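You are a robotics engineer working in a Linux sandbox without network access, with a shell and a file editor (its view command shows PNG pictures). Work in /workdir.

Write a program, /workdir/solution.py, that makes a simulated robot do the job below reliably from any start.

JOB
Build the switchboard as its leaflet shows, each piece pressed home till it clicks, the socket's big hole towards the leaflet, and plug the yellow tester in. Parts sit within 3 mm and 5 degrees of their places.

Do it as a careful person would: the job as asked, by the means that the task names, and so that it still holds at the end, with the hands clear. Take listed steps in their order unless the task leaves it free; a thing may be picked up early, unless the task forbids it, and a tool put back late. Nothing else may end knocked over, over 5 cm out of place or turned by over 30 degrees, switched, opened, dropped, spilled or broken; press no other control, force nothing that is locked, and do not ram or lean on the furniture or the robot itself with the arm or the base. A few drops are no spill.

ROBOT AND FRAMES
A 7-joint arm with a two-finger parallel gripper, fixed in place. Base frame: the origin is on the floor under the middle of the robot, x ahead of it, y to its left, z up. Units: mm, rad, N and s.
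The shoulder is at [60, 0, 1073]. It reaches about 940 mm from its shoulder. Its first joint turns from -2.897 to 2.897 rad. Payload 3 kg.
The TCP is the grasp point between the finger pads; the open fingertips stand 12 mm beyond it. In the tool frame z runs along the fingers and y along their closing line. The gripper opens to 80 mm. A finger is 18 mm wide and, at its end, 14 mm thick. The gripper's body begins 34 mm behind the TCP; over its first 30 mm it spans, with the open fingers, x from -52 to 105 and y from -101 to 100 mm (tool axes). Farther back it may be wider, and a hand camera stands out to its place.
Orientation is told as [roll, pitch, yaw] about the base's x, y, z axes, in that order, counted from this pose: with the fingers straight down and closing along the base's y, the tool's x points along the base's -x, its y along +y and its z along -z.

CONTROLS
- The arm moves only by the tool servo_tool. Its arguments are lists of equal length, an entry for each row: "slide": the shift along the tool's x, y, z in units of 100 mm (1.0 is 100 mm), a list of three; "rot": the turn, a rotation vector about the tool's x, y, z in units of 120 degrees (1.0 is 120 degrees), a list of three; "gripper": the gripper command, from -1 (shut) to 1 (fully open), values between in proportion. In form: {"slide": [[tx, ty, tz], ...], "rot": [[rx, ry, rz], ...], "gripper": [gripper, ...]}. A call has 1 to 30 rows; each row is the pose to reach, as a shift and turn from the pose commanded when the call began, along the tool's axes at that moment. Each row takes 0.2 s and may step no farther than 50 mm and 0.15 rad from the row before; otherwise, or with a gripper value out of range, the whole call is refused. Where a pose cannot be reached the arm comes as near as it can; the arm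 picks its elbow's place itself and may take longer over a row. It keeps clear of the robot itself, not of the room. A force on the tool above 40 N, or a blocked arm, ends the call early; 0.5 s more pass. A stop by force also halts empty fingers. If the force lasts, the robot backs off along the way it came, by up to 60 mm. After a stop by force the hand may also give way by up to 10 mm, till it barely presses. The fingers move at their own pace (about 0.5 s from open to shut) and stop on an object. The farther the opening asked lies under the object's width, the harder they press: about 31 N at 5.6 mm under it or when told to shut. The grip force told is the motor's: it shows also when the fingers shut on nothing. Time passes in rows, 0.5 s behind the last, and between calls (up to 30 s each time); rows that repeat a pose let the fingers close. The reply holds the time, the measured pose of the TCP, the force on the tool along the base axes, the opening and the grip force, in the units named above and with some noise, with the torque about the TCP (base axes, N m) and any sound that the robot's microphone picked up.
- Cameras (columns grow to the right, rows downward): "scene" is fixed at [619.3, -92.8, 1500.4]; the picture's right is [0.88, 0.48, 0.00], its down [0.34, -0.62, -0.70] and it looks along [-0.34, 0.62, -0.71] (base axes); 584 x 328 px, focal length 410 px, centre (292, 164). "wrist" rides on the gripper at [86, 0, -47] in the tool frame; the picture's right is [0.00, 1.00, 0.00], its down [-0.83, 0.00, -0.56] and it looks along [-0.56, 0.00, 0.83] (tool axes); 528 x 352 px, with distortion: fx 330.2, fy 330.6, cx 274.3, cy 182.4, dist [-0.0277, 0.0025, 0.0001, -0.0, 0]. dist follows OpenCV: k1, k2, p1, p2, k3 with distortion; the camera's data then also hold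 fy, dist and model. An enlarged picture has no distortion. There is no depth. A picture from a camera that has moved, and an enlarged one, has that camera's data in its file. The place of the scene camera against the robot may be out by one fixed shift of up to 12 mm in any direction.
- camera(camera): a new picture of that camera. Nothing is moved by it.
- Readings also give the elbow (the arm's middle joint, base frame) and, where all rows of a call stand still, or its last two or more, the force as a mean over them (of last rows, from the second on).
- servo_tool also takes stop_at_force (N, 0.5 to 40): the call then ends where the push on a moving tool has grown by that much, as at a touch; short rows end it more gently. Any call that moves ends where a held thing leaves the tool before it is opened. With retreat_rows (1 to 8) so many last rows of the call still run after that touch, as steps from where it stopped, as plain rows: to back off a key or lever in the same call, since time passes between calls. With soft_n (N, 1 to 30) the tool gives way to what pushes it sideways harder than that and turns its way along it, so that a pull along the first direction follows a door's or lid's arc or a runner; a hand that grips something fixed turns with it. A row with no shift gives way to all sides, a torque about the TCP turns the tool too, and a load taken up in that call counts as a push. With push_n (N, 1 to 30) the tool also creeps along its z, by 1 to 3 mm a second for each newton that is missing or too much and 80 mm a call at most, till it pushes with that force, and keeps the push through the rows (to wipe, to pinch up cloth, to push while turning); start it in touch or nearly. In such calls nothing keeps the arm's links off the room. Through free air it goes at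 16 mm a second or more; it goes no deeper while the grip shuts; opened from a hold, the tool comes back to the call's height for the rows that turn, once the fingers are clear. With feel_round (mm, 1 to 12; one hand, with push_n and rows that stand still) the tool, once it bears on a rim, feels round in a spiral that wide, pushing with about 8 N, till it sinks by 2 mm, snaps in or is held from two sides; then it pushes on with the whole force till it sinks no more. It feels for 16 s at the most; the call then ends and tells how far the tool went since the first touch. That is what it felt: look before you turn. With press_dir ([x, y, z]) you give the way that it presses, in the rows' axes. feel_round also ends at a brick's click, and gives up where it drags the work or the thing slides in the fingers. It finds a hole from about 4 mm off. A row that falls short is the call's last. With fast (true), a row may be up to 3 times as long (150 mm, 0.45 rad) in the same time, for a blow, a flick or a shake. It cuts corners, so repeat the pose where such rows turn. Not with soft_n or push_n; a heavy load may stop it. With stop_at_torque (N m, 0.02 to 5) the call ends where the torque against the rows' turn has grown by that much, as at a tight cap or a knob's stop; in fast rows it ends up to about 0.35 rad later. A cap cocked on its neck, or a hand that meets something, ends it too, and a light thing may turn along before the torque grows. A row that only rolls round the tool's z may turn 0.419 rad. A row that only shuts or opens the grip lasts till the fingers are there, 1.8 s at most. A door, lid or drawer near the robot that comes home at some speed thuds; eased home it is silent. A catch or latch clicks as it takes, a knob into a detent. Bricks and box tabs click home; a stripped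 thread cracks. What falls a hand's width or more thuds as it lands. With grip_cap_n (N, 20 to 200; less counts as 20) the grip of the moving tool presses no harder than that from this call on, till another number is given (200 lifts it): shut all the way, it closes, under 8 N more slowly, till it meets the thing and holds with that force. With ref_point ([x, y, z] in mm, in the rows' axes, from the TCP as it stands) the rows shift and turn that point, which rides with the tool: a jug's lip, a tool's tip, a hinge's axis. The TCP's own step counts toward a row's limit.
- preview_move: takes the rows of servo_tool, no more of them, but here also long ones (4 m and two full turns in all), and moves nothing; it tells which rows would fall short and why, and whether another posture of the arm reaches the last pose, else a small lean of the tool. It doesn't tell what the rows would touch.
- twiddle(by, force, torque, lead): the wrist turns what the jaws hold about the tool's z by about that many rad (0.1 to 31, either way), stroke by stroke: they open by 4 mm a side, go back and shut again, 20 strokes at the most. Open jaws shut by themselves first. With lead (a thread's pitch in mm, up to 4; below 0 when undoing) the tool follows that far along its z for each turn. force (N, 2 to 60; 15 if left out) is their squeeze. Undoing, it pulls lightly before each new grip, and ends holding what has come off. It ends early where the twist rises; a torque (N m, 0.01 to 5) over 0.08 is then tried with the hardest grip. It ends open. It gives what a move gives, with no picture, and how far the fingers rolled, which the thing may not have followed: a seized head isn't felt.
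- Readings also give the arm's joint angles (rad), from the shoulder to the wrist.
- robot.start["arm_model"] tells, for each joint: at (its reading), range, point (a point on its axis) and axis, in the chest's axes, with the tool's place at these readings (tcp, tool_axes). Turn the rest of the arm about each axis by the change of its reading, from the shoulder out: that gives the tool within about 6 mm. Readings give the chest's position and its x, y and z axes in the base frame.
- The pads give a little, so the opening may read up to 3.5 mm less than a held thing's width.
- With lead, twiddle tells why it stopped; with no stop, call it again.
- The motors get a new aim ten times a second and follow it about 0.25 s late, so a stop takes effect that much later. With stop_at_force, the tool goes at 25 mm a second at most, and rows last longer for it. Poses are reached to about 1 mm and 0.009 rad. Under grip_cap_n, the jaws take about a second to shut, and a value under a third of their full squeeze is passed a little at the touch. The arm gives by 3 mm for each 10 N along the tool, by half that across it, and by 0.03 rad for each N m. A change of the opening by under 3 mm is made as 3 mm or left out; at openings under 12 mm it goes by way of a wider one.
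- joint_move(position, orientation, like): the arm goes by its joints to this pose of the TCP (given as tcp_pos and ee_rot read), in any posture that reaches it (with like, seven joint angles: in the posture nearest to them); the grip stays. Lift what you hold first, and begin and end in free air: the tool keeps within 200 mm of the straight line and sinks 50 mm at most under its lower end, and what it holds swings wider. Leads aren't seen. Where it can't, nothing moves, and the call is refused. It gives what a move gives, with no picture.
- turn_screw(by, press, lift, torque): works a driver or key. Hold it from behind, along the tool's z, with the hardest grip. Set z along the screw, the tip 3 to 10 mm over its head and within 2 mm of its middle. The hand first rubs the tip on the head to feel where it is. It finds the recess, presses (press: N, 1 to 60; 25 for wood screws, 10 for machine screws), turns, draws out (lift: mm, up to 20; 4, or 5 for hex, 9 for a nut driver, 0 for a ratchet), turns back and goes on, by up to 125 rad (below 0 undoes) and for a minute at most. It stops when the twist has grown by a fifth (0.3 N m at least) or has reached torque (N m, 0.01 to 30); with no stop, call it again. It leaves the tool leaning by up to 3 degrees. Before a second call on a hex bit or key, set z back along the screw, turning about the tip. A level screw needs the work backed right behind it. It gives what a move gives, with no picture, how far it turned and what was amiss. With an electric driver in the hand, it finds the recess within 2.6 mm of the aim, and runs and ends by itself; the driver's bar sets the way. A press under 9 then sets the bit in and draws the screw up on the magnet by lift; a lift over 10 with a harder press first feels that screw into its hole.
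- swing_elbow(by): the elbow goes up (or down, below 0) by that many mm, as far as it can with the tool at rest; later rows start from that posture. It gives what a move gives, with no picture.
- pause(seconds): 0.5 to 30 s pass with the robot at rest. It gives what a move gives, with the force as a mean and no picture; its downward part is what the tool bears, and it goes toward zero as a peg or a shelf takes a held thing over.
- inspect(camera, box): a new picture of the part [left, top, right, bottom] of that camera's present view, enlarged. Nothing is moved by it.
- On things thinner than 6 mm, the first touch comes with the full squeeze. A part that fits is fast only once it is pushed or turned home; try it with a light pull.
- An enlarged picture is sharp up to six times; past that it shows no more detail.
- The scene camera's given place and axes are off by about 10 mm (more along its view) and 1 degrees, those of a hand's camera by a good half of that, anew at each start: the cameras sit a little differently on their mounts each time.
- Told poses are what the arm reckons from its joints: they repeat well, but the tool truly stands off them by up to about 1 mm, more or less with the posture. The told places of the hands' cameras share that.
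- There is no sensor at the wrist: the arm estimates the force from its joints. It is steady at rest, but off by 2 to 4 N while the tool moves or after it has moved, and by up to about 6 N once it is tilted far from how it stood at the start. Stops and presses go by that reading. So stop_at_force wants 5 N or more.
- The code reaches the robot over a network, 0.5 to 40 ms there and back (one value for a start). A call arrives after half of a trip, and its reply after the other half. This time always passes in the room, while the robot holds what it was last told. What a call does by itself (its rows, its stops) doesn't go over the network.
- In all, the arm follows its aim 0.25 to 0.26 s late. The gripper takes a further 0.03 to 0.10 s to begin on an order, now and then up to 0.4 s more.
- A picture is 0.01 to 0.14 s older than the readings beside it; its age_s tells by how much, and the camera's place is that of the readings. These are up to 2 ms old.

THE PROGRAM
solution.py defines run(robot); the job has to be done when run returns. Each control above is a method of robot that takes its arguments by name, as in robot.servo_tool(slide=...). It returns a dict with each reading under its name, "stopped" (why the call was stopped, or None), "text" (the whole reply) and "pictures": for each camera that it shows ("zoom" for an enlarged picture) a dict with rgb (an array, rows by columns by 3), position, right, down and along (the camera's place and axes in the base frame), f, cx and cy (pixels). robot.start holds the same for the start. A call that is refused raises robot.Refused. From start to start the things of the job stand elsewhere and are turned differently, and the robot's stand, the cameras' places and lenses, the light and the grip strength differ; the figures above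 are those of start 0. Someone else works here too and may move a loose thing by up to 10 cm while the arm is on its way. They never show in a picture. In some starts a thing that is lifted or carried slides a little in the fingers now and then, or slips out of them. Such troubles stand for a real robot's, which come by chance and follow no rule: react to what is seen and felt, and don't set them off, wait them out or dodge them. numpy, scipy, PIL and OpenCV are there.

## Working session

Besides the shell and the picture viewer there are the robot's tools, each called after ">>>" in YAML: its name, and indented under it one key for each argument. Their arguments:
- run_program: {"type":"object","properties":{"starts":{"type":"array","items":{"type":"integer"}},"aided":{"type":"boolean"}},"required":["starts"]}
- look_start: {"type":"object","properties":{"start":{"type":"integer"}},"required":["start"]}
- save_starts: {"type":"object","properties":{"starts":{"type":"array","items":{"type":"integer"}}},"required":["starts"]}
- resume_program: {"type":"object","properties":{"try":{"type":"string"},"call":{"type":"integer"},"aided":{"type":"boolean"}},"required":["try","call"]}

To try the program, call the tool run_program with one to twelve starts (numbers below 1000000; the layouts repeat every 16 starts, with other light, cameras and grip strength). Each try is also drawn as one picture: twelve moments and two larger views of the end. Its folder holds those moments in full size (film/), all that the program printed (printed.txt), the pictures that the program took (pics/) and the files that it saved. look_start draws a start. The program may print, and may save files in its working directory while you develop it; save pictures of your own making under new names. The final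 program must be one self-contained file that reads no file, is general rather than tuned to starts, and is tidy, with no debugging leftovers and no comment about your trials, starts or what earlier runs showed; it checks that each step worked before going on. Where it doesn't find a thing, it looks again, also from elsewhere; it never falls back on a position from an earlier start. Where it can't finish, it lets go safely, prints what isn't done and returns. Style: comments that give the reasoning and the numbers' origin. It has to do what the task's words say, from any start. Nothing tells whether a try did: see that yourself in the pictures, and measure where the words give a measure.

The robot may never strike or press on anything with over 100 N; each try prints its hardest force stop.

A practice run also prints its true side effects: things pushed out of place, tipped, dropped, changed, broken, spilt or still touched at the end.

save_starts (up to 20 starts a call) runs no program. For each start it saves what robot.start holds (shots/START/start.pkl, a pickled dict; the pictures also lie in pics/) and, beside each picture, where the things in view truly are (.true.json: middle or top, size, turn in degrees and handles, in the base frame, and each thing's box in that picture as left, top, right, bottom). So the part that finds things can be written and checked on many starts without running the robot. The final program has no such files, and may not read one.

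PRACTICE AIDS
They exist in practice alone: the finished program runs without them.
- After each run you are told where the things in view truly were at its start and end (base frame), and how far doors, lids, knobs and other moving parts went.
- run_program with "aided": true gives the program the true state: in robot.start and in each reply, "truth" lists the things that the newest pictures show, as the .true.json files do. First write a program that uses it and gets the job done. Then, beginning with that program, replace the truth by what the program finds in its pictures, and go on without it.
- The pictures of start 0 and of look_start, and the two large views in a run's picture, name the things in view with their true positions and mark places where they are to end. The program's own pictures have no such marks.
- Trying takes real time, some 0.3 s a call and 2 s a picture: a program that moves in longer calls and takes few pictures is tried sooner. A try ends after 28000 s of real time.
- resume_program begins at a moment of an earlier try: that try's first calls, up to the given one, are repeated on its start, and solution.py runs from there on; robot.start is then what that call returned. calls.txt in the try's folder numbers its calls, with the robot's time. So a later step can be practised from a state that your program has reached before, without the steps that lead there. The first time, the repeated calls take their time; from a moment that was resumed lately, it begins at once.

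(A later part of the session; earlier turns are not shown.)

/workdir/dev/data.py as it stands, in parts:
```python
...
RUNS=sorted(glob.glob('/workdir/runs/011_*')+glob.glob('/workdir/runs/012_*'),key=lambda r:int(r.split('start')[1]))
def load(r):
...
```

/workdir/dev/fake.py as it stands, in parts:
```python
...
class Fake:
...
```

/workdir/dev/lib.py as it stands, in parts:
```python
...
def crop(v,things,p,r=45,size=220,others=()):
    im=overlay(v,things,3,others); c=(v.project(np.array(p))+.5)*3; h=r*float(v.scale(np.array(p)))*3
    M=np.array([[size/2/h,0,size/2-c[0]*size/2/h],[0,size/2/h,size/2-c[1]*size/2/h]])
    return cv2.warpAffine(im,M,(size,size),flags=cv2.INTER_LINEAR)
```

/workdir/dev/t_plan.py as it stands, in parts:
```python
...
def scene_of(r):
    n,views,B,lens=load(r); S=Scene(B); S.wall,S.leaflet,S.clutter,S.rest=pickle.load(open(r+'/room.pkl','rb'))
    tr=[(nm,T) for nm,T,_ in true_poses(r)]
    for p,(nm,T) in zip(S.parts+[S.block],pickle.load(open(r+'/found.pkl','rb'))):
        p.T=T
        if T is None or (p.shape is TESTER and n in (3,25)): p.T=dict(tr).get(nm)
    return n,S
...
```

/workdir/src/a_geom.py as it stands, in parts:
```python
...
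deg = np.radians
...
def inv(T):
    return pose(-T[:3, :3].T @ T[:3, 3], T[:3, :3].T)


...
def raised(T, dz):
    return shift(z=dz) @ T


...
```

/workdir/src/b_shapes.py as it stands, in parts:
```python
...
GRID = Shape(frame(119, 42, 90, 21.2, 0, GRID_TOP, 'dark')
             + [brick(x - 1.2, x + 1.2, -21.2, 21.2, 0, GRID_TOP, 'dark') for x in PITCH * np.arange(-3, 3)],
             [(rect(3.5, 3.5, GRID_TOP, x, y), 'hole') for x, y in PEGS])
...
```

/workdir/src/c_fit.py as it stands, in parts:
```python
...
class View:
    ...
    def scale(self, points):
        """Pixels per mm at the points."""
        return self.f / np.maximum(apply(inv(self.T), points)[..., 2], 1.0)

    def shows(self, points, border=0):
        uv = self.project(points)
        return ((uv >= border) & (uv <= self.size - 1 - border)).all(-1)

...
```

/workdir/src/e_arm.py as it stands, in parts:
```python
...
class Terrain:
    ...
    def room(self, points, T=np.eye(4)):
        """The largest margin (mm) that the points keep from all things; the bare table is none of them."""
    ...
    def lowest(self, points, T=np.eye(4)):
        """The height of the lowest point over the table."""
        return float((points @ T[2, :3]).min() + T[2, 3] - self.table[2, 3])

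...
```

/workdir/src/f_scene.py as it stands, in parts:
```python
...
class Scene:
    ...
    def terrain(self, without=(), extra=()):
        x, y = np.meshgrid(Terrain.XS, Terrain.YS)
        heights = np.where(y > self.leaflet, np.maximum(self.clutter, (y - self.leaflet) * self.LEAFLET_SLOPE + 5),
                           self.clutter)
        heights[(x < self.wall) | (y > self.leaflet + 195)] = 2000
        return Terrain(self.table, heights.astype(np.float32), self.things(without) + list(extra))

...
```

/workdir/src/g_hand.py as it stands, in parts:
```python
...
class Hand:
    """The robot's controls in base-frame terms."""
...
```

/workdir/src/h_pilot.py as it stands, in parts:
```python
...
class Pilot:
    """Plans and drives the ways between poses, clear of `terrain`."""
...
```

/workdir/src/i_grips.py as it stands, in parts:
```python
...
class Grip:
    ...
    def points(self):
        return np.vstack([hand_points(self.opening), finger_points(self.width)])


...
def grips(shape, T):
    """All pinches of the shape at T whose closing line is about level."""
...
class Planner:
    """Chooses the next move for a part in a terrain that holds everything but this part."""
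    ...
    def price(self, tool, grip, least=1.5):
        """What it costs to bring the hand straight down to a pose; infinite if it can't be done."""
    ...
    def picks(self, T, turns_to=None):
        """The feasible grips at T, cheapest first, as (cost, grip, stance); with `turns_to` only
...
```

```bash
cd /workdir; cat src/g_hand.py src/h_pilot.py src/i_grips.py
```

```text
# ======================================================================
# Driving the robot
# ======================================================================
class Trouble(Exception):
    """A step did not go as planned; the scene has to be looked at anew."""


class Hand:
    """The robot's controls in base-frame terms."""

    def __init__(self, robot):
        self.robot, self.reading = robot, robot.start
        self.arm, self.lens = Arm(robot.start), Lens()
        self.asked = 80.0               # the opening last asked for
        self.clicks = 0

    @property
    def T(self):
        return tool_pose(self.reading)

    @property
    def q(self):
        return np.array(self.reading['joint angles'], float)

    @property
    def opening(self):
        return float(self.reading['grip_width'])

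    @property
    def force(self):
        return np.array(self.reading['contact_force'], float)

    def _note(self, reply):
        self.reading = reply
        self.clicks += reply['text'].count('click')
        return reply['stopped']

    def rows(self, poses, **options):
        """Run through poses given in the tool's present axes; tells why the call stopped, if it did."""
        return self._note(self.robot.servo_tool(
            slide=[(T[:3, 3] / 100).tolist() for T in poses],
            rot=[(rotvec(T) / deg(120)).tolist() for T in poses],
            gripper=[float(np.clip(self.asked / 40 - 1, -1, 1))] * len(poses), **options))

    def line(self, T, step=20.0, **options):
        """Go straight to a pose, in rows of `step` mm."""
        goal = inv(self.T) @ T
        distance, angle = apart(np.eye(4), goal)
        n = int(np.clip(np.ceil(max(distance / step, angle / 0.1)), 1, 30))
        return self.rows([between(np.eye(4), goal, (k + 1) / n) for k in range(n)], **options)

    def settle(self, T):
        """Take out what the arm falls short of a pose by."""
        for _ in range(3):
            distance, angle = apart(self.T, T)
            if distance < 0.3 and angle < 0.003:
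                break
            self.line(T)

    def jump(self, q):
        """Go by the joints to a posture."""
        T = self.arm.frames(q)[-1]
        angles = Rotation.from_matrix((T @ DOWN)[:3, :3]).as_euler('xyz')
        return self._note(self.robot.joint_move(position=T[:3, 3].tolist(), orientation=angles.tolist(),
                                                like=q.tolist()))

    def set_opening(self, opening):
        self.asked = float(np.clip(opening, 0, 80))
        return self.rows([np.eye(4)])

    def wait(self, seconds=0.5):
        return self._note(self.robot.pause(seconds=seconds))

    def picture(self, points=None, border=10.0):
        """A picture of the hand camera, enlarged to the points and `border` mm round them."""
        lens = self.robot.start['pictures']['wrist']
        size = np.array(lens['rgb'].shape[1::-1])
        low, high = np.zeros(2), size
        if points is not None:
            c = apply(inv(self.T @ CAMERA @ self.lens.offset), points)
            depth = np.maximum(c[:, 2:], 20.0)
            uv = c[:, :2] / depth * lens['f'] + [lens['cx'], lens['cy']]
            half = (uv.max(0) - uv.min(0)) / 2 + border * lens['f'] / depth.min()
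            half = size / 2 * np.clip((half / size * 2).max(), 1 / 6, 1)
            middle = np.clip((uv.max(0) + uv.min(0)) / 2, half, size - half)
            low, high = middle - half, middle + half
        reply = self.robot.inspect(camera='wrist', box=[int(round(v)) for v in (*low, *high)])
        fingers = [(FINGER, self.T @ T) for T in finger_poses(self.opening)]
        return View(reply['pictures']['zoom'], self.lens, fingers)



# ======================================================================
# Moving through the room
# ======================================================================
class Pilot:
    """Plans and drives the ways between poses, clear of `terrain`."""

    def __init__(self, hand):
        self.hand, self.arm = hand, hand.arm
        self.terrain = None
        self.load = np.zeros((0, 3))    # points of what is held, in tool axes

    def posture(self, T, terrain=None):
        """The least awkward posture that reaches the pose with the arm in the clear, or None."""
        postures = self.arm.postures(T)
        order = np.argsort(self.arm.strain(postures) + 0.03 * ((postures - self.hand.q) ** 2).sum(1))
        for q in postures[order[:60:5]]:
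            if (terrain or self.terrain).clears_balls(self.arm.balls(q)):
                return q
        return None

    def _leg(self, start, end):
        """Postures on the way between two: the wrist turns as its joints do, the TCP goes straight."""
        n = int(np.ceil(np.abs(end - start).max() / 0.7 + 1e-6))
        first, last = (self.arm.frames(q)[-1][:3, 3] for q in (start, end))
        way = []
        for t in np.arange(1, n) / n:
            q = start + t * (end - start)
            others = self.arm.postures(pose(first + t * (last - first), self.arm.frames(q)[-1][:3, :3]))
            gaps = np.linalg.norm(others - q, axis=1)
            way.append(others[gaps.argmin()] if len(others) and gaps.min() < 0.7 else q)
        return way + [end]

    def _clear(self, way):
        points = np.vstack([hand_points(self.hand.opening), self.load])
        for start, end in zip(way, way[1:]):
            for t in np.linspace(0, 1, int(np.abs(end - start).max() / 0.03) + 2):
                q = start + t * (end - start)
                T = self.arm.frames(q)[-1]
                if (self.terrain.room(points, T) < 12 or self.terrain.lowest(points, T) < 15
                        or not self.terrain.clears_balls(self.arm.balls(q), 0)):
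                    return False
        return True

    def travel(self, goal):
        """Go to a pose in free air, as low as is safe: straight, else over the top, else by way
        of the open space in front of the box."""
        here = self.hand.T
        hub = apply(self.terrain.table, (0, -170, 0))
        for by_hub, lift in sorted(itertools.product((False, True), (0, 20, 40, 70, 110, 160, 220)),
                                   key=lambda option: option[1] + 100 * option[0]):
            level = min(here[2, 3], goal[2, 3]) + lift
            first, last = (raised(T, max(level - T[2, 3], 0)) for T in (here, goal))
            corners = [first, last]
            if by_hub:
                hub[2] = max(first[2, 3], last[2, 3])
                corners[1:1] = [pose(hub, first[:3, :3]), pose(hub, last[:3, :3])]
            stops = [self.posture(T) for T in corners]
            if first[2, 3] == here[2, 3]:
                stops[0] = self.hand.q
            if any(q is None for q in stops):
                continue
            way = stops[:1] + [q for a, b in zip(stops, stops[1:]) for q in self._leg(a, b)]
            if self._clear(way):
                break
        else:
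            raise Trouble('no free way for the arm')
        if first[2, 3] > here[2, 3]:
            self.go(first)
        for q in self._leg(self.hand.q, way[1]) + way[2:]:
            if self.hand.jump(q):
                raise Trouble('a move was stopped: ' + str(self.hand.reading['stopped']))
        if last[2, 3] > goal[2, 3]:
            self.go(goal)

    def go(self, T, **options):
        """A straight move that nothing should stop."""
        stopped = self.hand.line(T, **options)
        if stopped:
            raise Trouble('a move was stopped: ' + str(stopped))

    def aim(self, target, distance, direction=None, yaw=None, occluders=(), spots=()):
        """Bring the camera `distance` mm from the target, looking about along `direction` and with
        the hand about at `yaw`, if given, and with the spots not hidden by the occluders."""
        options = []
        slants = [(0, 0)] + list(itertools.product((12, 24, 36, 48), range(0, 360, 30)))
        for slant, side in deg(slants):
            along = np.array([np.sin(slant) * np.cos(side), np.sin(slant) * np.sin(side), -np.cos(slant)])
            eye = target - distance * along
            cost = 3 * angle_between(along, direction) if direction is not None else 3 * abs(slant - deg(24))
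            if len(spots):
                cost += 6 * hidden(spots, eye, occluders).mean()
            for angle in deg(np.arange(0, 360, 20)):
                right = unit(np.cross((np.cos(angle), np.sin(angle), 0), along))
                T = pose(eye, np.column_stack([right, np.cross(along, right), along])) @ inv(CAMERA)
                turned = abs(wrap(angle - (heading(-self.hand.T[:3, 0]) if yaw is None else yaw)))
                options.append((cost + (0.3 if yaw is None else 1) * turned + 0.8 * angle_between(T[:3, 2], -UP), T))
        points, best, best_cost = hand_points(self.hand.opening), None, np.inf
        for cost, T in sorted(options, key=lambda option: option[0]):
            if cost >= best_cost:
                break
            if self.terrain.room(points, T) >= 18 and self.terrain.lowest(points, T) > 25:
                q = self.posture(T)
                if q is not None and cost + 0.5 * self.arm.strain(q) < best_cost:
                    best, best_cost = T, cost + 0.5 * self.arm.strain(q)
        if best is None:
            raise Trouble('no place to look from')
        self.travel(best)


# ======================================================================
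# Ways to hold the parts, and what to do with them
# ======================================================================
X, Y, Z = np.eye(3)


class Grip:
    """A pinch on a part, told in the part's axes.

    The fingers close along `closing` on a face whose corners are `face`. They lean by `lean` about
    that line (above 0 the camera rises) and reach `depth` mm under the face's top; `gap` is the
    air beside each of them on the way down.
    """

    def __init__(self, closing, face, width, lean, depth, gap, cost):
        self.closing, self.face, self.width = closing, np.array(face, float), width
        self.lean, self.depth, self.opening = lean, depth, width + 2 * gap
        self.cost = cost + 1.5 * abs(lean)

    def tool(self, T):
        """The tool's pose for the part at T."""
        y = T[:3, :3] @ self.closing
        x = unit(np.cross(y, -UP))
        face = apply(T, self.face)
        tool = pose(face.mean(0), np.column_stack([x, y, np.cross(x, y)])) @ turn('y', self.lean) @ shift(z=-PAD)
        corner = apply(tool, [(-9, 0, TIP), (9, 0, TIP)])[:, 2].min()
        return raised(tool, face[:, 2].max() - self.depth - corner)

    def points(self):
        return np.vstack([hand_points(self.opening), finger_points(self.width)])


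# Leans that the hand's camera and the block on its back allow next to the table. A module needs
# 86 degrees to stand up; they are shared between picking it up and setting it down.
LEANS = deg([0, -10, 10, -20, 20, -26, -30, 30, 40, 46, 50])
DEPTHS = ((19, 0), (16, 0.1), (13, 0.4), (10, 0.9), (6.5, 1.6))     # and the price of a shallow hold
GAPS = ((7, 0), (3.5, 0.8))


def grips(shape, T):
    """All pinches of the shape at T whose closing line is about level."""
    if shape is GRID:
        # Through two windows, or at an end where the middle is out of reach. The fingers just fit.
        spans = [(x, 2 * PITCH + 2.4, 0.03 * abs(x)) for x in PITCH * np.arange(-2, 2)] + [(-104.5, 29, 3), (104.5, 29, 3)]
        faces = [(X, [(x, 0, GRID_TOP)], width, cost) for x, width, cost in spans]
        leans, depths, gaps = deg([0, -8, 8, -16, 16]), ((6, 0),), ((2, 0),)
    elif shape is COVER:
        # By one rail, and only just deep enough: the inner finger will hang over the modules.
        faces = [(Y, [(x, y, 12)], 22.5, 0.04 * abs(x)) for x in (0, -25, 25, -50, 50) for y in (-34.75, 34.75)]
        leans, depths, gaps = deg([0, -8, 8, -16, 16]), ((5.5, 0),), ((6, 0), (3.5, 0.8))
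    elif shape is TESTER:
        level = np.cross(T[2, :3], Z)
        first = heading(level) if np.linalg.norm(level) > 0.1 else 0.0
        faces = [(turn('z', first + a)[:3, 0], [(0, 0, 6), (0, 0, 25)], 2 * TESTER_RADIUS, 0)
                 for a in deg(np.arange(0, 180, 15))]
        leans, depths, gaps = LEANS, DEPTHS, GAPS
    else:
        half = shape.high[0]
        faces = [(Y, [(x, 0, z) for x in (-half, half) for z in FLANGE], 45, 0)]
        faces += [(X, [(0, y + shove, z) for y in (-22.5, 22.5) for z in FLANGE], 2 * half, 0.2 + abs(shove) / 20)
                  for shove in ((0, -10, 10) if abs(T[2, 1]) < 0.5 else (0,))]
        # Between foot and face a finger lies on the button, so that is the last resort.
        faces += [(Z, [(x, 0, shape.middle[2]) for x in (1.4 - half, half - 1.4)], min(shape.high[2], 34.2), 3)]
        leans, depths, gaps = LEANS, DEPTHS, GAPS
    return [Grip(sign * closing, face, width, lean, depth, gap, cost + shallow + tight + 4 * abs(T[2, :3] @ closing))
            for closing, face, width, cost in faces if abs(T[2, :3] @ closing) < 0.37
            for sign, lean, (depth, shallow), (gap, tight) in itertools.product((1, -1), leans, depths, gaps)]


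def stances(shape):
    """The ways a part may be set down, by how many more regrips it then needs."""
    if shape is TESTER:
        return [[ON_PINS], [turn('y', deg(90)) @ spin for spin in spun(LEVEL, 15)]]
    if shape in (GRID, COVER):
        return [[LEVEL]]
    return [[LEVEL], [turn(axis, sign * LYING) for axis in ('yx' if shape is SOCKET else 'y') for sign in (1, -1)]]


class Move:
    """A pick, and the pose that the part is brought to: its seat, or a place on the table."""

    def __init__(self, part, grip, goal, mounts, cost):
        self.part, self.grip, self.goal, self.mounts, self.cost = part, grip, goal, mounts, cost


class Planner:
    """Chooses the next move for a part in a terrain that holds everything but this part."""
    CRAMPED = {18.0: 0, 12.0: 0.1, 7.5: 0.3, 4.5: 0.8, 3.0: 1.8, 1.5: 4}       # by the room round the hand

    def __init__(self, pilot, scene, part, terrain):
        self.pilot, self.scene, self.part, self.shape, self.terrain = pilot, scene, part, part.shape, terrain

    def over_table(self, tool, width):
        """Whether the fingers stay 2 mm over the table, and the hand, which is known less well, 5 mm."""
        corners = np.vstack([apply(T, FINGER.corners) for T in finger_poses(width)])
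        return self.terrain.lowest(corners, tool) > 2 and self.terrain.lowest(HAND.corners, tool) > 5

    def price(self, tool, grip, least=1.5):
        """What it costs to bring the hand straight down to a pose; infinite if it can't be done."""
        if not self.over_table(tool, grip.width):
            return np.inf
        room = self.terrain.room(grip.points(), tool)
        q = self.pilot.posture(tool, self.terrain) if room >= least else None
        above = self.pilot.posture(raised(tool, 50), self.terrain) if q is not None else None
        return np.inf if above is None else self.CRAMPED[room] + 0.5 * self.pilot.arm.strain(q)

    def seats(self, grip, G):
        """The seat poses that can be reached holding the part like this, with their costs."""
        slant = angle_between(G[:3, 2], -Z)
        if self.shape is TESTER:
            fits = slant < deg(33) and grip.depth > 12
        elif self.shape in (GRID, COVER):
            fits = True
        else:   # neighbours and the grid leave only the upper part of the plate's ends free
            fits = slant < deg(13) and grip.closing[1] and grip.depth < FLANGE[1] - FLANGE[0]
        for spin in spun(LEVEL, 360 if self.shape in (GRID, SOCKET, TESTER) else 180) if fits else ():
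            seat = self.scene.board @ self.part.seat @ spin
            # A rocker's higher end should point at the leaflet.
            reversed_rocker = self.shape in (SWITCH, POWER) and spin[0, 0] < 0
            yield seat, self.price(raised(seat @ G, 15), grip) + 4 * slant + 2 * reversed_rocker

    def mount(self, T):
        """The best move straight from T to the seat, or None."""
        best = None
        for grip in sorted(grips(self.shape, T), key=lambda grip: grip.cost):
            if best and grip.cost > best.cost:
                break
            tool = grip.tool(T)
            seat, cost = min(self.seats(grip, inv(T) @ tool), key=lambda s: s[1], default=(None, np.inf))
            cost += grip.cost
            if cost < (best.cost if best else np.inf):
                cost += self.price(tool, grip)
                if cost < (best.cost if best else np.inf):
                    best = Move(self.part, grip, seat, True, cost)
        return best

    def picks(self, T, turns_to=None):
        """The feasible grips at T, cheapest first, as (cost, grip, stance); with `turns_to` only
        those in which the part can be set down in one of these stances."""
        found = []
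        for grip in sorted(grips(self.shape, T), key=lambda grip: grip.cost):
            if len(found) >= 4 and grip.cost > sorted(f[0] for f in found)[3]:
                break
            tool = grip.tool(T)
            stance = None
            if turns_to:
                laid = [(self.terrain.table @ resting(self.shape, R) @ inv(T) @ tool, R) for R in turns_to]
                laid = [(angle_between(end[:3, 2], -UP) + 3 * abs(end[2, 1]), R) for end, R in laid
                        if abs(end[2, 1]) < 0.3 and self.over_table(end, grip.width)]
                if not laid:
                    continue
                awkward, stance = min(laid, key=lambda option: option[0])
            cost = grip.cost + self.price(tool, grip) + (awkward if turns_to else 0)
            if cost < np.inf:
                found.append((cost, grip, stance))
        return sorted(found, key=lambda f: f[0])[:4]

    def spots(self, near):
        """Free places on the table between the robot and the box, the roomy and near ones first."""
        free = cv2.distanceTransform(np.uint8(self.terrain.heights < -1), cv2.DIST_L2, 3) * Terrain.CELL
        local = np.array([(x, y, 0) for x in range(-190, 231, 35) for y in range(-300, -99, 28)], float)
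        room, spots = free[Terrain.cells(local)], apply(self.terrain.table, local)
        reach = np.linalg.norm((spots - self.pilot.arm.shoulder)[:, :2], axis=1)
        cost = (np.maximum(85 - room, 0) / 25 + np.linalg.norm((spots - near)[:, :2], axis=1) / 200
                + np.abs(reach - 520) / 150)
        return [(cost[k], spots[k]) for k in np.argsort(cost) if room[k] > min(self.shape.radius, 50) + 8][:14]

    def lay(self, grip, G, stance, near, goes_on=None):
        """The best pose on the table for the part held like this, from which `goes_on` is true; and its cost."""
        options = []
        for spot_cost, spot in self.spots(near):
            if len(options) >= 12 and spot_cost > min(cost for cost, _ in options):
                break
            for R in spun(stance, 20):
                T = pose(spot) @ resting(self.shape, R)
                turned = abs(wrap(heading((T @ G)[:3, 1]) - heading((self.part.T @ G)[:3, 1])))
                cost = spot_cost + 0.2 * turned + self.price(T @ G, grip, 7.5)
                if cost < np.inf:
                    options.append((cost, T))
        options.sort(key=lambda option: option[0])
        return next(((cost, T) for cost, T in options[:25] if goes_on is None or goes_on(T)), (np.inf, None))

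    def shift_over(self, ranks=(0, 1)):
        """The best move to a free place: standing the part up if one move does that, else onto its side."""
        T, ways = self.part.T, stances(self.shape)
        tests = (self.mount, lambda laid: self.picks(laid, ways[0]))
        for rank in ranks[:len(ways)]:
            best = None
            for cost, grip, stance in self.picks(T, ways[rank]):
                if best is None or cost + 1 < best.cost:
                    more, goal = self.lay(grip, inv(T) @ grip.tool(T), stance, self.part.middle, tests[rank])
                    if goal is not None and (best is None or cost + more < best.cost):
                        best = Move(self.part, grip, goal, False, cost + more)
            if best:
                return best
        return None
```

```bash
cd /workdir; cat dev/lib.py dev/data.py dev/t_plan.py dev/t_scene.py dev/survey2.py dev/fake.py dev/showlog.py dev/truth.py dev/maps.py; ls runs | tail -30; ls
```

```text
import glob,sys,pickle,json,os
sys.path.insert(0,'/workdir/dev')
for f in sorted(glob.glob('/workdir/src/*.py')): exec(compile(open(f).read(),f,'exec'))
from mont import mont
np.set_printoptions(precision=3,suppress=True,linewidth=170)
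def overlay(v,things,k=1,others=()):
    im=(255*np.clip(v.rgb/max(np.percentile(v.rgb,99.5),1),0,1)**0.75).astype(np.uint8)
    if k!=1: im=cv2.resize(im,None,fx=k,fy=k,interpolation=cv2.INTER_CUBIC)
    im=np.ascontiguousarray(im)
    for s,T in things:
        i=seen_edges(v,s,T,[t for t in things if t[1] is not T]+list(others))
        h=s.tangents[i]*s.lengths[i,None]*0.25
        for a,b in zip(v.project(apply(T,s.points[i]-h)),v.project(apply(T,s.points[i]+h))):
            cv2.line(im,tuple((((a+.5)*k-.5)*16).astype(int).tolist()),tuple((((b+.5)*k-.5)*16).astype(int).tolist()),(255,0,255),1,cv2.LINE_AA,4)
    return im
PAL=np.array([(150,150,0),(255,150,80),(140,50,30),(30,30,30),(255,255,255),(0,0,255),(0,200,0),(255,0,0),(255,255,0),(255,0,255)],np.float32)
def classes(v): return np.einsum('kij,kc->ijc',np.array(v.odds[:10]),PAL).astype(np.uint8)
def crop(v,things,p,r=45,size=220,others=()):
    im=overlay(v,things,3,others); c=(v.project(np.array(p))+.5)*3; h=r*float(v.scale(np.array(p)))*3
    M=np.array([[size/2/h,0,size/2-c[0]*size/2/h],[0,size/2/h,size/2-c[1]*size/2/h]])
    return cv2.warpAffine(im,M,(size,size),flags=cv2.INTER_LINEAR)
from lib import *
import truth
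RUNS=sorted(glob.glob('/workdir/runs/011_*')+glob.glob('/workdir/runs/012_*'),key=lambda r:int(r.split('start')[1]))
def load(r):
    n=int(r.split('start')[1]); L=pickle.load(open(r+'/log.pkl','rb')); lens=Lens()
    views=[View(e['pic'],lens,[(FINGER,e['T']@T) for T in finger_poses(e['opening'])]) for e in L]
    c=r+'/cal.pkl'
    if os.path.exists(c): B,lens.error=pickle.load(open(c,'rb'))
    else:
        f,sc=find_box(views[0],770,views[0].on_level(views[0].centre,770),250)
        f=calibrate(views,f,lens); B=f.T; print(n,'sup',round(f.support,2),B[:3,3].round(1),round(np.degrees(heading(B[:3,0])),2),lens.error)
        pickle.dump((B,lens.error),open(c,'wb'))
    return n,views,B,lens
if __name__=='__main__':
    for r in RUNS:
        if os.path.exists(r+'/cal.pkl'): os.remove(r+'/cal.pkl')
        load(r)
SH={'module grid':GRID,'light switch':SWITCH,'bell button':BELL,'circuit breaker':BREAKER,'pilot lamp module':LAMP,'power switch':POWER,'three-pin module':SOCKET,'cover plate':COVER,'socket tester':TESTER,'pin block':PIN_BLOCK}
def true_poses(r):
    c=r+'/true.pkl'
    if os.path.exists(c): return pickle.load(open(c,'rb'))
    n,views,B,lens=load(r); out=[]
    for t in truth.all_things(n):
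        if t['name'] not in SH: continue
        s=SH[t['name']]
        if any(nm==t['name'] and np.linalg.norm(apply(T,s.middle)-t['centre'])<8 for nm,T,_ in out): continue
        yaw,tilt=deg(t['yaw']),deg(t['tilt'])
        if tilt==0: Rs=[turn('z',yaw)]
        elif s in (COVER,) or (s is TESTER and tilt<1): Rs=[pose(R=rotmat([tilt*np.cos(a),tilt*np.sin(a),0]))@turn('z',yaw) for a in deg(np.arange(0,360,30))]
        elif s is TESTER: Rs=[turn('z',a)@turn('y',tilt)@turn('z',b) for a in deg(np.arange(0,360,30)) for b in deg(np.arange(0,360,45))]
        else: Rs=[turn('z',yaw+a)@turn('y',k*tilt) for a in (0,np.pi) for k in (1,-1)]
        fits=[]
        near=sorted([v for v in views if v.shows(np.array(t['centre']),15) and not hidden(np.array([t['centre']])+[0,0,10],v.eye,[(BOX,B)]+v.screens)[0]],key=lambda v:-v.scale(np.array(t['centre'])))[:4]
        for R in Rs:
            f=Fit(s,pose(t['centre'])@R@pose(-s.middle),(1.5,1.5,1.5,.15,.15,.15) if s is TESTER else (1.5,1.5,1.5,.03,.03,.03)); fit_edges([f],near,(3,1.5,1),[(BOX,B)]); fits.append(f)
        f=max(fits,key=lambda f:f.support); out.append((t['name'],f.T,f.support))
        print(n,t['name'],t['tilt'],round(f.support,2),len(near),f.strayed()[:3].round(1),end='; ') if f.support<0.5 else None
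    pickle.dump(out,open(c,'wb')); return out
from fake import *
from data import *
import time
sel=[int(a) for a in sys.argv[1:]]
def scene_of(r):
    n,views,B,lens=load(r); S=Scene(B); S.wall,S.leaflet,S.clutter,S.rest=pickle.load(open(r+'/room.pkl','rb'))
    tr=[(nm,T) for nm,T,_ in true_poses(r)]
    for p,(nm,T) in zip(S.parts+[S.block],pickle.load(open(r+'/found.pkl','rb'))):
        p.T=T
        if T is None or (p.shape is TESTER and n in (3,25)): p.T=dict(tr).get(nm)
    return n,S
def show(m): g=m.grip; return f"{'M' if m.mounts else 'L' if m.goal[2,2]<.9 else 'U'}[{'xyz'[np.abs(g.closing).argmax()]} {np.degrees(g.lean):.0f} d{g.depth:.0f} c{m.cost:.1f}]"
if __name__=='__main__':
  for r in RUNS:
    if sel and int(r.split('start')[1]) not in sel: continue
    n,S=scene_of(r); h=Hand(Fake(n)); P=Pilot(h); t0=time.time(); line=f'{n}: '
    for p in S.parts:
        line+=p.name.split()[0][:4]+' '
        for k in range(4):
            pl=Planner(P,S,p,S.terrain([p])); m=pl.mount(p.T) or pl.shift_over()
            if m is None: line+='**NONE** '; break
            line+=show(m)+' '; p.T=m.goal
            if m.mounts: break
        p.T=S.board@p.seat; p.mounted=True
    print(line,round(time.time()-t0))
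from data import *
import time
NM={v:k for k,v in SH.items()}
sel=[int(a) for a in sys.argv[1:]]
def hmap(t):
    h=t.heights; im=cv2.applyColorMap(np.uint8(np.clip(h,0,80)*3+15),cv2.COLORMAP_TURBO)[...,::-1].copy(); im[h<-10]=255
    return im[(Terrain.YS>-380)&(Terrain.YS<210)][:,(Terrain.XS>-340)&(Terrain.XS<480)][::-1]
if __name__=='__main__':
  for r in RUNS:
    n,views,B,lens=load(r)
    if sel and n not in sel: continue
    t0=time.time(); S=Scene(B); S.white=box_white(views,B)
    for v in views: classify(v,S.white)
    S.find_walls(views); S.locate_all(views); S.map_clutter(views); line=f'{n}: wall {S.wall} leaf {S.leaflet} '
    tr=true_poses(r)
    for p in S.parts+[S.block]:
        if p.T is None: line+=f'NO {p.name} '; continue
        shape=p.shape
        errs=[(np.linalg.norm(apply(T,shape.middle)-p.middle),min(np.degrees(apart(T@turn('z',a),p.T)[1]) for a in ((0,) if shape in (GRID,SOCKET,TESTER,PIN_BLOCK) else (0,np.pi)))) for nm,T,_ in tr if SH[nm] is shape]
        e=min(errs) if errs else (0,0)
        if e[0]>3 or e[1]>6: line+=f'{p.name} {e[0]:.0f}mm {e[1]:.0f}d; '
    print(line,round(time.time()-t0))
    cv2.imwrite(r+'/map.png',hmap(S.terrain()))
    pickle.dump([(NM[p.shape],p.T) for p in S.parts+[S.block]],open(r+'/found.pkl','wb'))
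    pickle.dump((S.wall,S.leaflet,S.clutter,S.rest),open(r+'/room.pkl','wb'))

import pickle
LOG=[]
def fence(wall_x, leaflet_y, ground):
    X,Y=np.meshgrid(Terrain.XS,Terrain.YS)
    h=np.zeros_like(X)+ground
    h=np.maximum(h,np.where(Y>leaflet_y,np.minimum((Y-leaflet_y)*265/193,280),-1000))
    return np.where((X<wall_x)|(Y>leaflet_y+200),2000,h).astype(np.float32)
def run(robot):
    h=Hand(robot); A=h.arm; P=Pilot(h)
    def pic(tag,pts=None):
        v=h.picture(pts); LOG.append(dict(tag=tag,pic=dict(rgb=v.rgb,position=v.told[:3,3],right=v.told[:3,0],down=v.told[:3,1],along=v.told[:3,2],f=v.told_f,cx=v.centre[0]+.5,cy=v.centre[1]+.5),T=h.T,opening=h.opening,q=h.q)); return v
    try:
        best=(None,0)
        for cam in ('scene','wrist'):
            v=View(robot.start['pictures'][cam],Lens())
            f,sc=find_box(v,770,v.on_level(v.centre,770),450)
            if sc>best[1]: best=(f,sc)
        B=best[0].T; B=pose(B[:3,3])@turn('z',heading(B[:3,0]))
        P.terrain=Terrain(raised(B,-BOX_HEIGHT),fence(-260,140,75))
        hub=B[:3,3]-220*unit((B[:3,3]-A.shoulder)*[1,1,0])+[0,0,230]
        P.go(pose(hub,h.T[:3,:3]),step=40)
        yaw=heading(B[:3,1])
        views=[]; box=Fit(BOX,B,(30,30,30,0.003,0.003,0.1))
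        def dirn(slant,side): return np.array([np.sin(deg(slant))*np.cos(yaw+deg(side)),np.sin(deg(slant))*np.sin(yaw+deg(side)),-np.cos(deg(slant))])
        P.aim(B[:3,3],300,dirn(24,0),yaw); v=pic('box')
        f,sc=find_box(v,770,B[:3,3],250)
        box.T=f.T; views.append(v); B=f.T
        for a,sl,D in ((-80,36,240),(0,0,220),(80,36,240)):
            P.aim(B[:3,3],D,dirn(sl,a),yaw+deg(a)); views.append(pic('box',apply(B,BOX.corners)))
        for p,sl,side,a,D in (((-110,80),12,70,90,340),((-130,-190),12,20,0,380),((190,-190),12,-20,0,380),((200,50),12,-70,-90,340),((0,90),0,0,-130,320)):
            P.aim(apply(B,(*p,-BOX_HEIGHT)),D,dirn(sl,side),yaw+deg(a)); pic('survey')
    finally:
        pickle.dump(LOG,open('log.pkl','wb'))
# kinematic stand-in for the robot: no physics, blank pictures
from lib import *
class Fake:
    class Refused(Exception): pass
    def __init__(s,n):
        s.start=pickle.load(open(f'/workdir/shots/{n}/start.pkl','rb')); s.arm=Arm(s.start); s.q=np.array(s.start['joint angles']); s.T=tool_pose(s.start); s.w=80; s.calls=0
    def r(s):
        s.calls+=1
        return dict(time=0,tcp_pos=s.T[:3,3].copy(),ee_rot=Rotation.from_matrix((s.T@DOWN)[:3,:3]).as_euler('xyz'),contact_force=[0,0,0],grip_width=s.w,text='',stopped=None,**{'joint angles':s.q})
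    def servo_tool(s,slide,rot,gripper,**k):
        s.T=s.T@pose(np.array(slide[-1])*100,rotmat(np.array(rot[-1])*deg(120))); Q=s.arm.postures(s.T); s.w=40*(gripper[-1]+1)
        if len(Q): s.q=Q[((Q-s.q)**2).sum(1).argmin()]
        else: print('NO IK in servo')
        return s.r()
    def joint_move(s,position,orientation,like):
        s.q=np.array(like); s.T=s.arm.frames(s.q)[-1]; return s.r()
    def inspect(s,camera,box):
        C=s.T@CAMERA
        return dict(pictures=dict(zoom=dict(rgb=np.zeros((352,528,3),np.uint8),position=C[:3,3],right=C[:3,0],down=C[:3,1],along=C[:3,2],f=330,cx=264,cy=176)))
import sys; sys.path.insert(0,'/workdir/dev')
from lib import *
ims=[]
for r in sys.argv[2:]:
    L=pickle.load(open(r+'/log.pkl','rb'))
    ims+= [e['pic']['rgb'] for e in L]
n=3
while len(ims)%n: ims.append(np.zeros_like(ims[0]))
ims=[cv2.resize(i,(528,352)) for i in ims]
cv2.imwrite(sys.argv[1],np.vstack([np.hstack(ims[k:k+n]) for k in range(0,len(ims),n)])[...,::-1])
import json,glob
def things(s):
    out=[];seen=set()
    for f in sorted(glob.glob(f'/workdir/shots/{s}/pics/*.true.json')):
        for t in json.load(open(f))['things']:
            k=(t['name'],tuple(t.get('centre',t.get('top',[0]))))
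            if k not in seen: seen.add(k); out.append(t)
    return out
def all_things(L):
    out=[];seen=set()
    for s in range(L%16,56,16):
        for t in things(s):
            k=(t['name'],tuple(t.get('centre',t.get('top',[0]))))
            if k not in seen: seen.add(k); out.append(t)
    return out
from data import *
mont([cv2.imread(r+'/map.png') for r in RUNS],'/tmp/a.png',cols=4,w=440,h=318,gain=False,tags=[r[-7:] for r in RUNS])
002_start1
003_start1
004_start1
005_start1
006_start10
007_start6
010_start0
010_start3
011_start0
011_start1
011_start2
011_start3
011_start4
011_start5
011_start6
011_start7
012_start24
012_start25
012_start26
012_start27
012_start28
012_start29
012_start30
012_start31
dev
pics
runs
shots
solution.py
src
start0
```

View /workdir/start0/pics/000_scene.png

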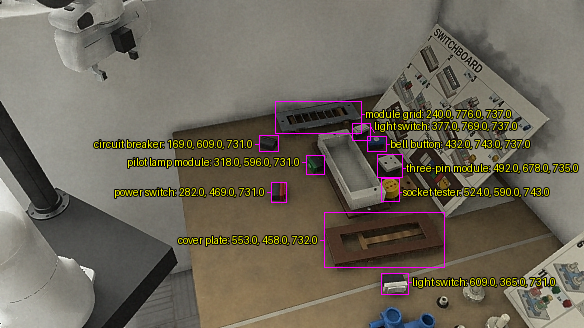

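```bash
cd /workdir/dev; export OMP_NUM_THREADS=1 OPENBLAS_NUM_THREADS=1; cat > /tmp/t1.py <<'E'
import sys; sys.path.insert(0,'/workdir/dev')
from t_plan import *
for r in RUNS[:3]:
    n,S=scene_of(r); h=Hand(Fake(n)); P=Pilot(h); p=S.parts[0]; pl=Planner(P,S,p,S.terrain([p]))
    print(n, (inv(S.table)@p.T)[:3,3])
    for g in grips(GRID,p.T):
        if g.lean: continue
        tool=g.tool(p.T); G=inv(p.T)@tool; seat=S.board@p.seat
        print(g.face[0],g.closing[0], pl.terrain.lowest(g.points(),tool).__round__(1), pl.terrain.room(g.points(),tool), pl.price(tool,g), pl.terrain.room(g.points(),raised(seat@G,15)), pl.price(raised(seat@G,15),g))
E
python /tmp/t1.py
```

```text
0 [-233.699   -1.572   13.525]
[-45.6   0.    6. ] 1.0 13.4 0.0 inf 12.0 0.10222752444856367
[-45.6   0.    6. ] -1.0 13.4 0.0 inf 12.0 0.10064579104783959
[-22.8   0.    6. ] 1.0 13.4 0.0 inf 18.0 0.002835603806231243
[-22.8   0.    6. ] -1.0 13.4 0.0 inf 18.0 2.9922423421921706e-07
[0. 0. 6.] 1.0 13.4 0.0 inf 18.0 0.0035986598029268658
[0. 0. 6.] -1.0 13.4 0.0 inf 18.0 5.656816716843292e-05
[22.8  0.   6. ] 1.0 13.4 0.0 inf 18.0 0.001314648173034491
[22.8  0.   6. ] -1.0 13.4 0.0 inf 18.0 0.0002449797828719229
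[-104.5    0.     6. ] 1.0 13.3 0.0 inf 12.0 0.10249502580182829
[-104.5    0.     6. ] -1.0 13.3 0.0 inf 12.0 0.10069742463047693
[104.5   0.    6. ] 1.0 13.6 0.0 inf 12.0 0.10308698643812644
[104.5   0.    6. ] -1.0 13.6 0.0 inf 12.0 0.10003213958527048
1 [-226.365    3.305   13.43 ]
[-45.6   0.    6. ] 1.0 13.5 0.0 inf 12.0 0.1023464771698531
[-45.6   0.    6. ] -1.0 13.5 0.0 inf 12.0 0.10000821985952268
[-22.8   0.    6. ] 1.0 13.5 0.0 inf 18.0 0.0010611024692622486
[-22.8   0.    6. ] -1.0 13.5 0.0 inf 18.0 0.00016338558229326568
[0. 0. 6.] 1.0 13.6 0.0 inf 18.0 0.0019876107239562165
[0. 0. 6.] -1.0 13.6 0.0 inf 18.0 6.135864258651087e-07
[22.8  0.   6. ] 1.0 13.6 0.0 inf 18.0 0.0008972370699624633
[22.8  0.   6. ] -1.0 13.6 0.0 inf 18.0 0.0001447926170231459
[-104.5    0.     6. ] 1.0 13.4 0.0 inf 12.0 0.1011086106800226
[-104.5    0.     6. ] -1.0 13.4 0.0 inf 12.0 0.10017934131674572
[104.5   0.    6. ] 1.0 13.8 0.0 inf 12.0 0.10148245263501503
[104.5   0.    6. ] -1.0 13.8 0.0 inf 12.0 0.10003883652631129
2 [-205.615    5.043   12.559]
[-45.6   0.    6. ] 1.0 12.5 0.0 inf 12.0 0.10219851883438535
[-45.6   0.    6. ] -1.0 12.5 0.0 inf 12.0 0.10001217459737376
[-22.8   0.    6. ] 1.0 12.5 0.0 inf 18.0 0.000633759266352553
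[-22.8   0.    6. ] -1.0 12.5 0.0 inf 18.0 2.886664942651498e-05
[0. 0. 6.] 1.0 12.6 0.0 inf 18.0 0.0011711490751026162
[0. 0. 6.] -1.0 12.6 0.0 inf 18.0 0.00022176062311354052
[22.8  0.   6. ] 1.0 12.6 0.0 inf 18.0 0.001911721253754402
[22.8  0.   6. ] -1.0 12.6 0.0 inf 18.0 2.4528371663755225e-05
[-104.5    0.     6. ] 1.0 12.4 0.0 inf 12.0 0.10175854146308369
[-104.5    0.     6. ] -1.0 12.4 0.0 inf 12.0 0.10011807954064476
[104.5   0.    6. ] 1.0 12.8 0.0 inf 12.0 0.1016063203214928
[104.5   0.    6. ] -1.0 12.8 0.0 inf 12.0 0.10005886959179226
```

```bash
cd /workdir/dev; cat > /tmp/t1.py <<'E'
import sys; sys.path.insert(0,'/workdir/dev')
from t_plan import *
ims=[]
for r in RUNS[:4]:
    n,S=scene_of(r); _,views,B,lens=load(r)
    for p in (S.parts[0],S.parts[8]):
        v=max([v for v in views if v.shows(p.middle,60)],key=lambda v:v.scale(p.middle))
        ims.append(crop(v,[],p.middle,135,400))
cv2.imwrite('/tmp/a.png',np.vstack([np.hstack(ims[0::2]),np.hstack(ims[1::2])])[...,::-1])
E
python /tmp/t1.py; cat /workdir/shots/0/pics/000_scene.true.json | head -c 2500
```

```text
{"time_s": 0.0, "things": [{"name": "module grid", "centre": [240.0, 776.0, 737.0], "size": [238.0, 84.0, 6.0], "yaw": 44.0, "tilt": 0, "foot_top_z": [734.0, 740.0], "box": [275, 101, 361, 133]}, {"name": "light switch", "centre": [609.0, 365.0, 731.0], "size": [22.0, 45.0, 35.0], "yaw": 125.0, "tilt": 86, "foot_top_z": [719.0, 743.0], "box": [381, 273, 408, 294]}, {"name": "light switch", "centre": [377.0, 769.0, 737.0], "size": [22.0, 45.0, 35.0], "yaw": -32.0, "tilt": 0, "foot_top_z": [720.0, 755.0], "box": [352, 123, 370, 140]}, {"name": "bell button", "centre": [432.0, 743.0, 737.0], "size": [22.0, 45.0, 34.0], "yaw": -51.0, "tilt": 0, "foot_top_z": [720.0, 754.0], "box": [367, 136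, 386, 151]}, {"name": "circuit breaker", "centre": [169.0, 609.0, 731.0], "size": [22.0, 45.0, 34.0], "yaw": -83.0, "tilt": 86, "foot_top_z": [719.0, 743.0], "box": [259, 135, 278, 151]}, {"name": "pilot lamp module", "centre": [318.0, 596.0, 731.0], "size": [22.0, 45.0, 34.0], "yaw": 54.0, "tilt": 86, "foot_top_z": [719.0, 743.0], "box": [306, 155, 324, 174]}, {"name": "power switch", "centre": [282.0, 469.0, 731.0], "size": [22.0, 45.0, 35.0], "yaw": -153.0, "tilt": 86, "foot_top_z": [719.0, 743.0], "box": [271, 182, 286, 202]}, {"name": "three-pin module", "centre": [492.0, 678.0, 735.0], "size": [45.0, 45.0, 31.0], "yaw": 142.0, "tilt": 0, "foot_top_z": [720.0, 751.0], "box": [377, 154, 402, 177]}, {"name": "cover plate", "centre": [553.0, 458.0, 732.0], "size": [246.0, 92.0, 12.0], "yaw": -140.0, "tilt": 0, "foot_top_z": [726.0, 738.0], "box": [324, 212, 444, 267]}, {"name": "socket tester", "centre": [524.0, 590.0, 743.0], "size": [42.0, 42.0, 49.0], "yaw": -130.0, "tilt": 12, "foot_top_z": [714.0, 773.0], "box": [381, 178, 399, 201]}]}Traceback (most recent call last):
  File "/tmp/t1.py", line 7, in <module>
    v=max([v for v in views if v.shows(p.middle,60)],key=lambda v:v.scale(p.middle))
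ValueError: max() iterable argument is empty
```

View /tmp/a.png

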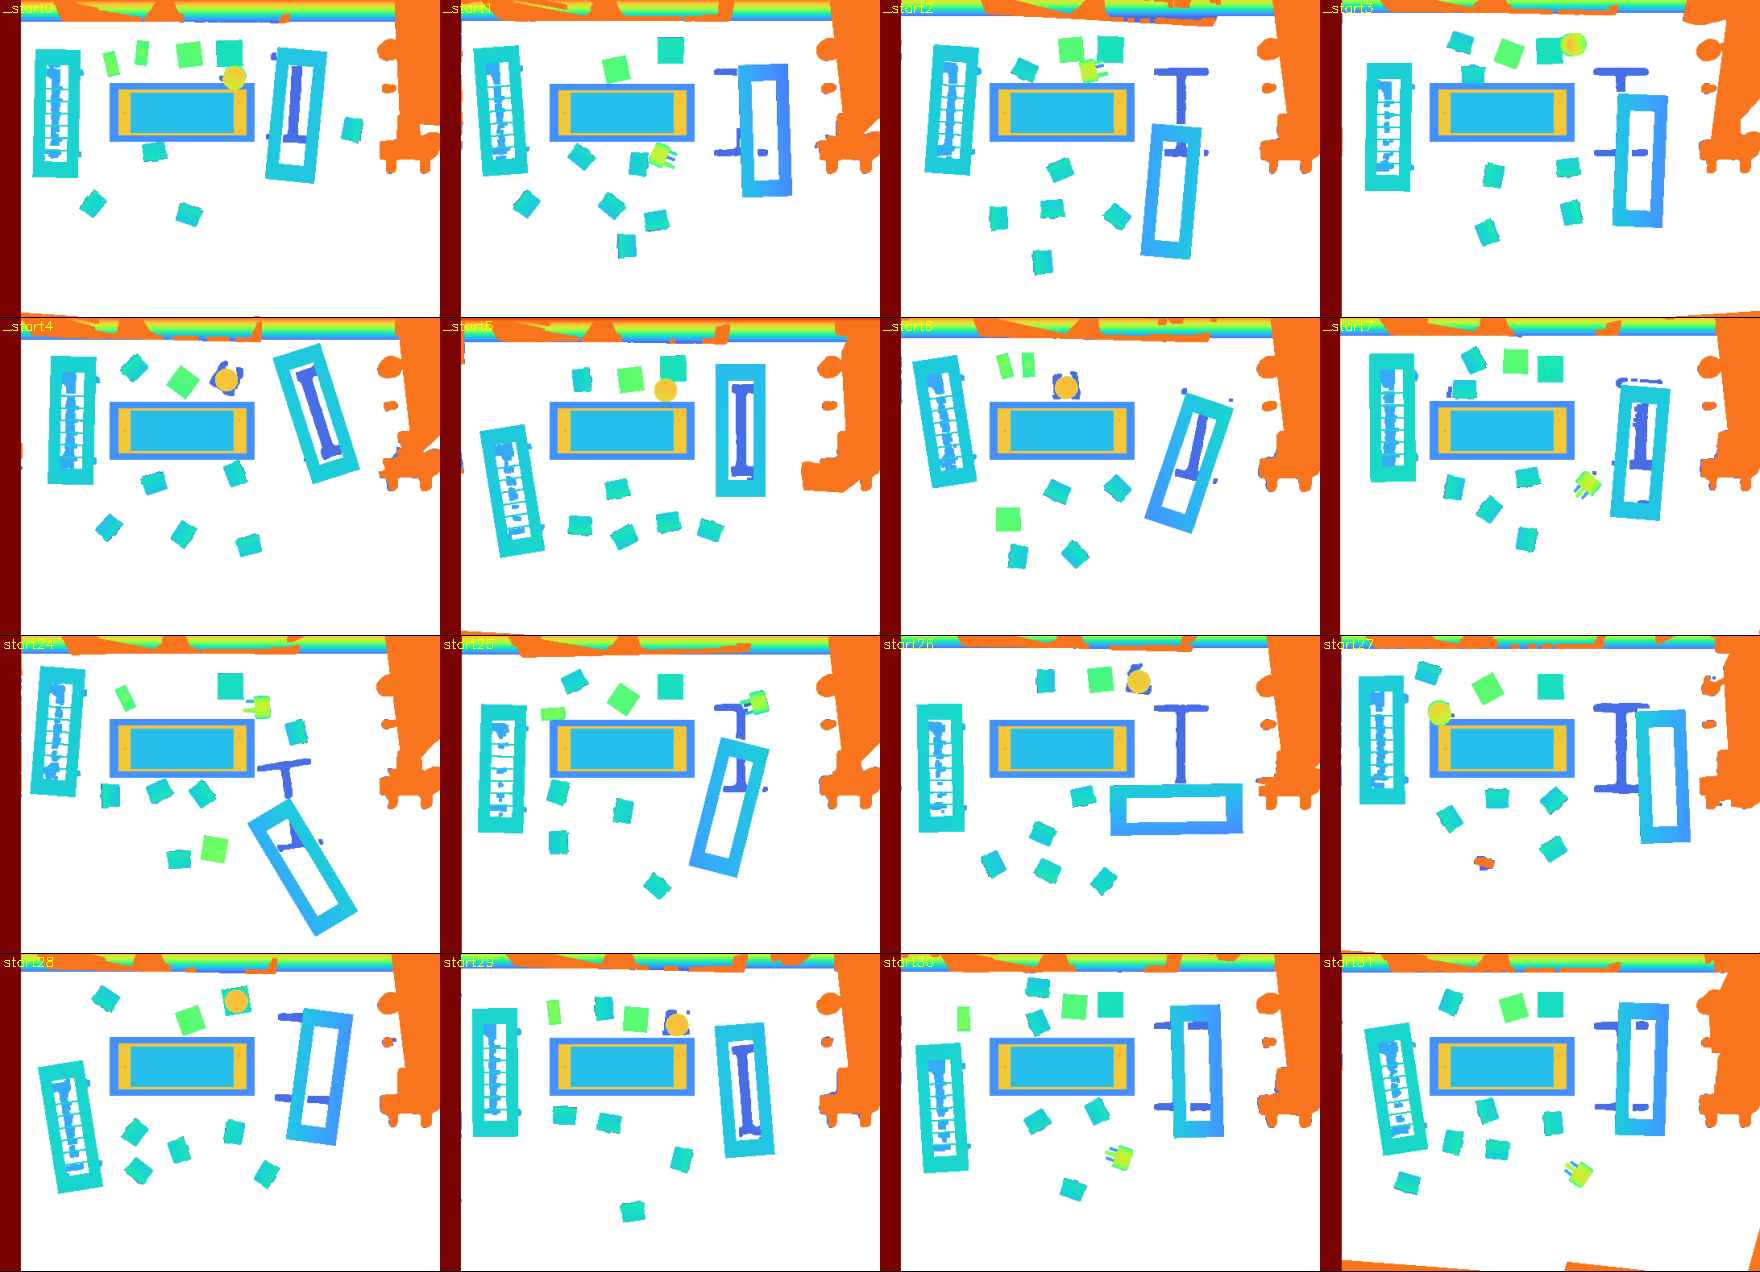

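```bash
cd /workdir; python - <<'E'
import re
p='src/i_grips.py'; s=open(p).read()
s=s.replace("""        room = self.terrain.room(grip.points(), tool)
""","""        # In the grid's windows the fingertips may touch its rest.
        room = self.terrain.room(grip.points(), raised(tool, 6 * (self.shape is GRID)))
""")
s=s.replace("deg([0, -8, 8, -16, 16]), ((6, 0),), ((2, 0),)","deg([0, -8, 8, -16, 16]), ((5, 0),), ((2, 0),)")
open(p,'w').write(s)
E
cd dev; export OMP_NUM_THREADS=1 OPENBLAS_NUM_THREADS=1; cat > /tmp/t1.py <<'E'
import sys; sys.path.insert(0,'/workdir/dev')
from t_plan import *
for r in RUNS:
    if sel and int(r.split('start')[1]) not in sel: continue
    n,S=scene_of(r); h=Hand(Fake(n)); P=Pilot(h); line=f'{n}: '
    done=[(p.shape,S.board@p.seat) for p in S.parts[:9]]
    for p in S.parts:
        res=[]
        for t in (S.terrain(S.parts,done if p.shape is not GRID else ()),S.terrain(S.parts),S.terrain([p])):
            pk=Planner(P,S,p,t).picks(p.T); res.append(pk[0][0] if pk else np.inf)
        if max(res)>2.5: line+=f"{p.name.split()[0]} {np.round(res,1)} "
    print(line,flush=True)
E
python /tmp/t1.py 0 1 2 3 4 5 6 7 > /tmp/o1 & python /tmp/t1.py 24 25 26 27 28 29 30 31 >/tmp/o2; wait; cat /tmp/o1 /tmp/o2
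```

```text
0: first [2.9 1.4 2. ] bell [3.  1.7 2. ] 
1: first [0. 0. 3.] bell [inf  8.  8.] pilot [4.  3.6 inf] tester [inf inf inf] 
2: bell [inf inf inf] tester [inf inf inf] 
3: first [4.  0.7 0.7] bell [1.9 0.3 2.9] circuit [inf  3.  3.] 
4: second [6.7 6.7 6.7] bell [5.1 5.1 5.1] socket [2.7 1.4 1.4] 
5: bell [inf 6.5 6.5] socket [inf 0.9 inf] 
6: first [1.3 0.9 5.4] bell [0.7 0.7 7.5] circuit [0.  0.  3.8] 
7: first [4.6 4.6 5.1] second [5.6 2.4 2.4] circuit [4.2 1.5 1.5] socket [inf inf inf] tester [2.8 1.2 2.3] 
24: grid [3.6 3.6 3.6] bell [inf 1.8 1.8] pilot [0.  0.  3.4] power [6.1 5.1 5.2] tester [3.7 2.9 2.9] 
25: first [4.3 3.9 3.9] bell [6.  2.3 2.3] pilot [4.  0.7 0.7] 
26: bell [inf 5.9 5.9] socket [1.3 1.3 7. ] 
27: second [2.4 2.1 inf] circuit [3. 3. 3.] socket [2.6 0.9 0.9] 
28: first [3.8 0.7 0.7] bell [4.  0.7 0.7] power [inf 6.8 6.8] 
29: bell [5.3 3.9 inf] socket [0.3 0.2 2.7] 
30: first [5.1 4.8 4.8] bell [6.  4.8 7.8] power [0.8 0.6 4.7] socket [3.9 1.7 1.7] 
31: first [inf inf inf] bell [3.5 1.2 1.2] pilot [5.2 5.1 5.1] power [4.  1.2 1.2] socket [3.5 3.1 3.1] 
```

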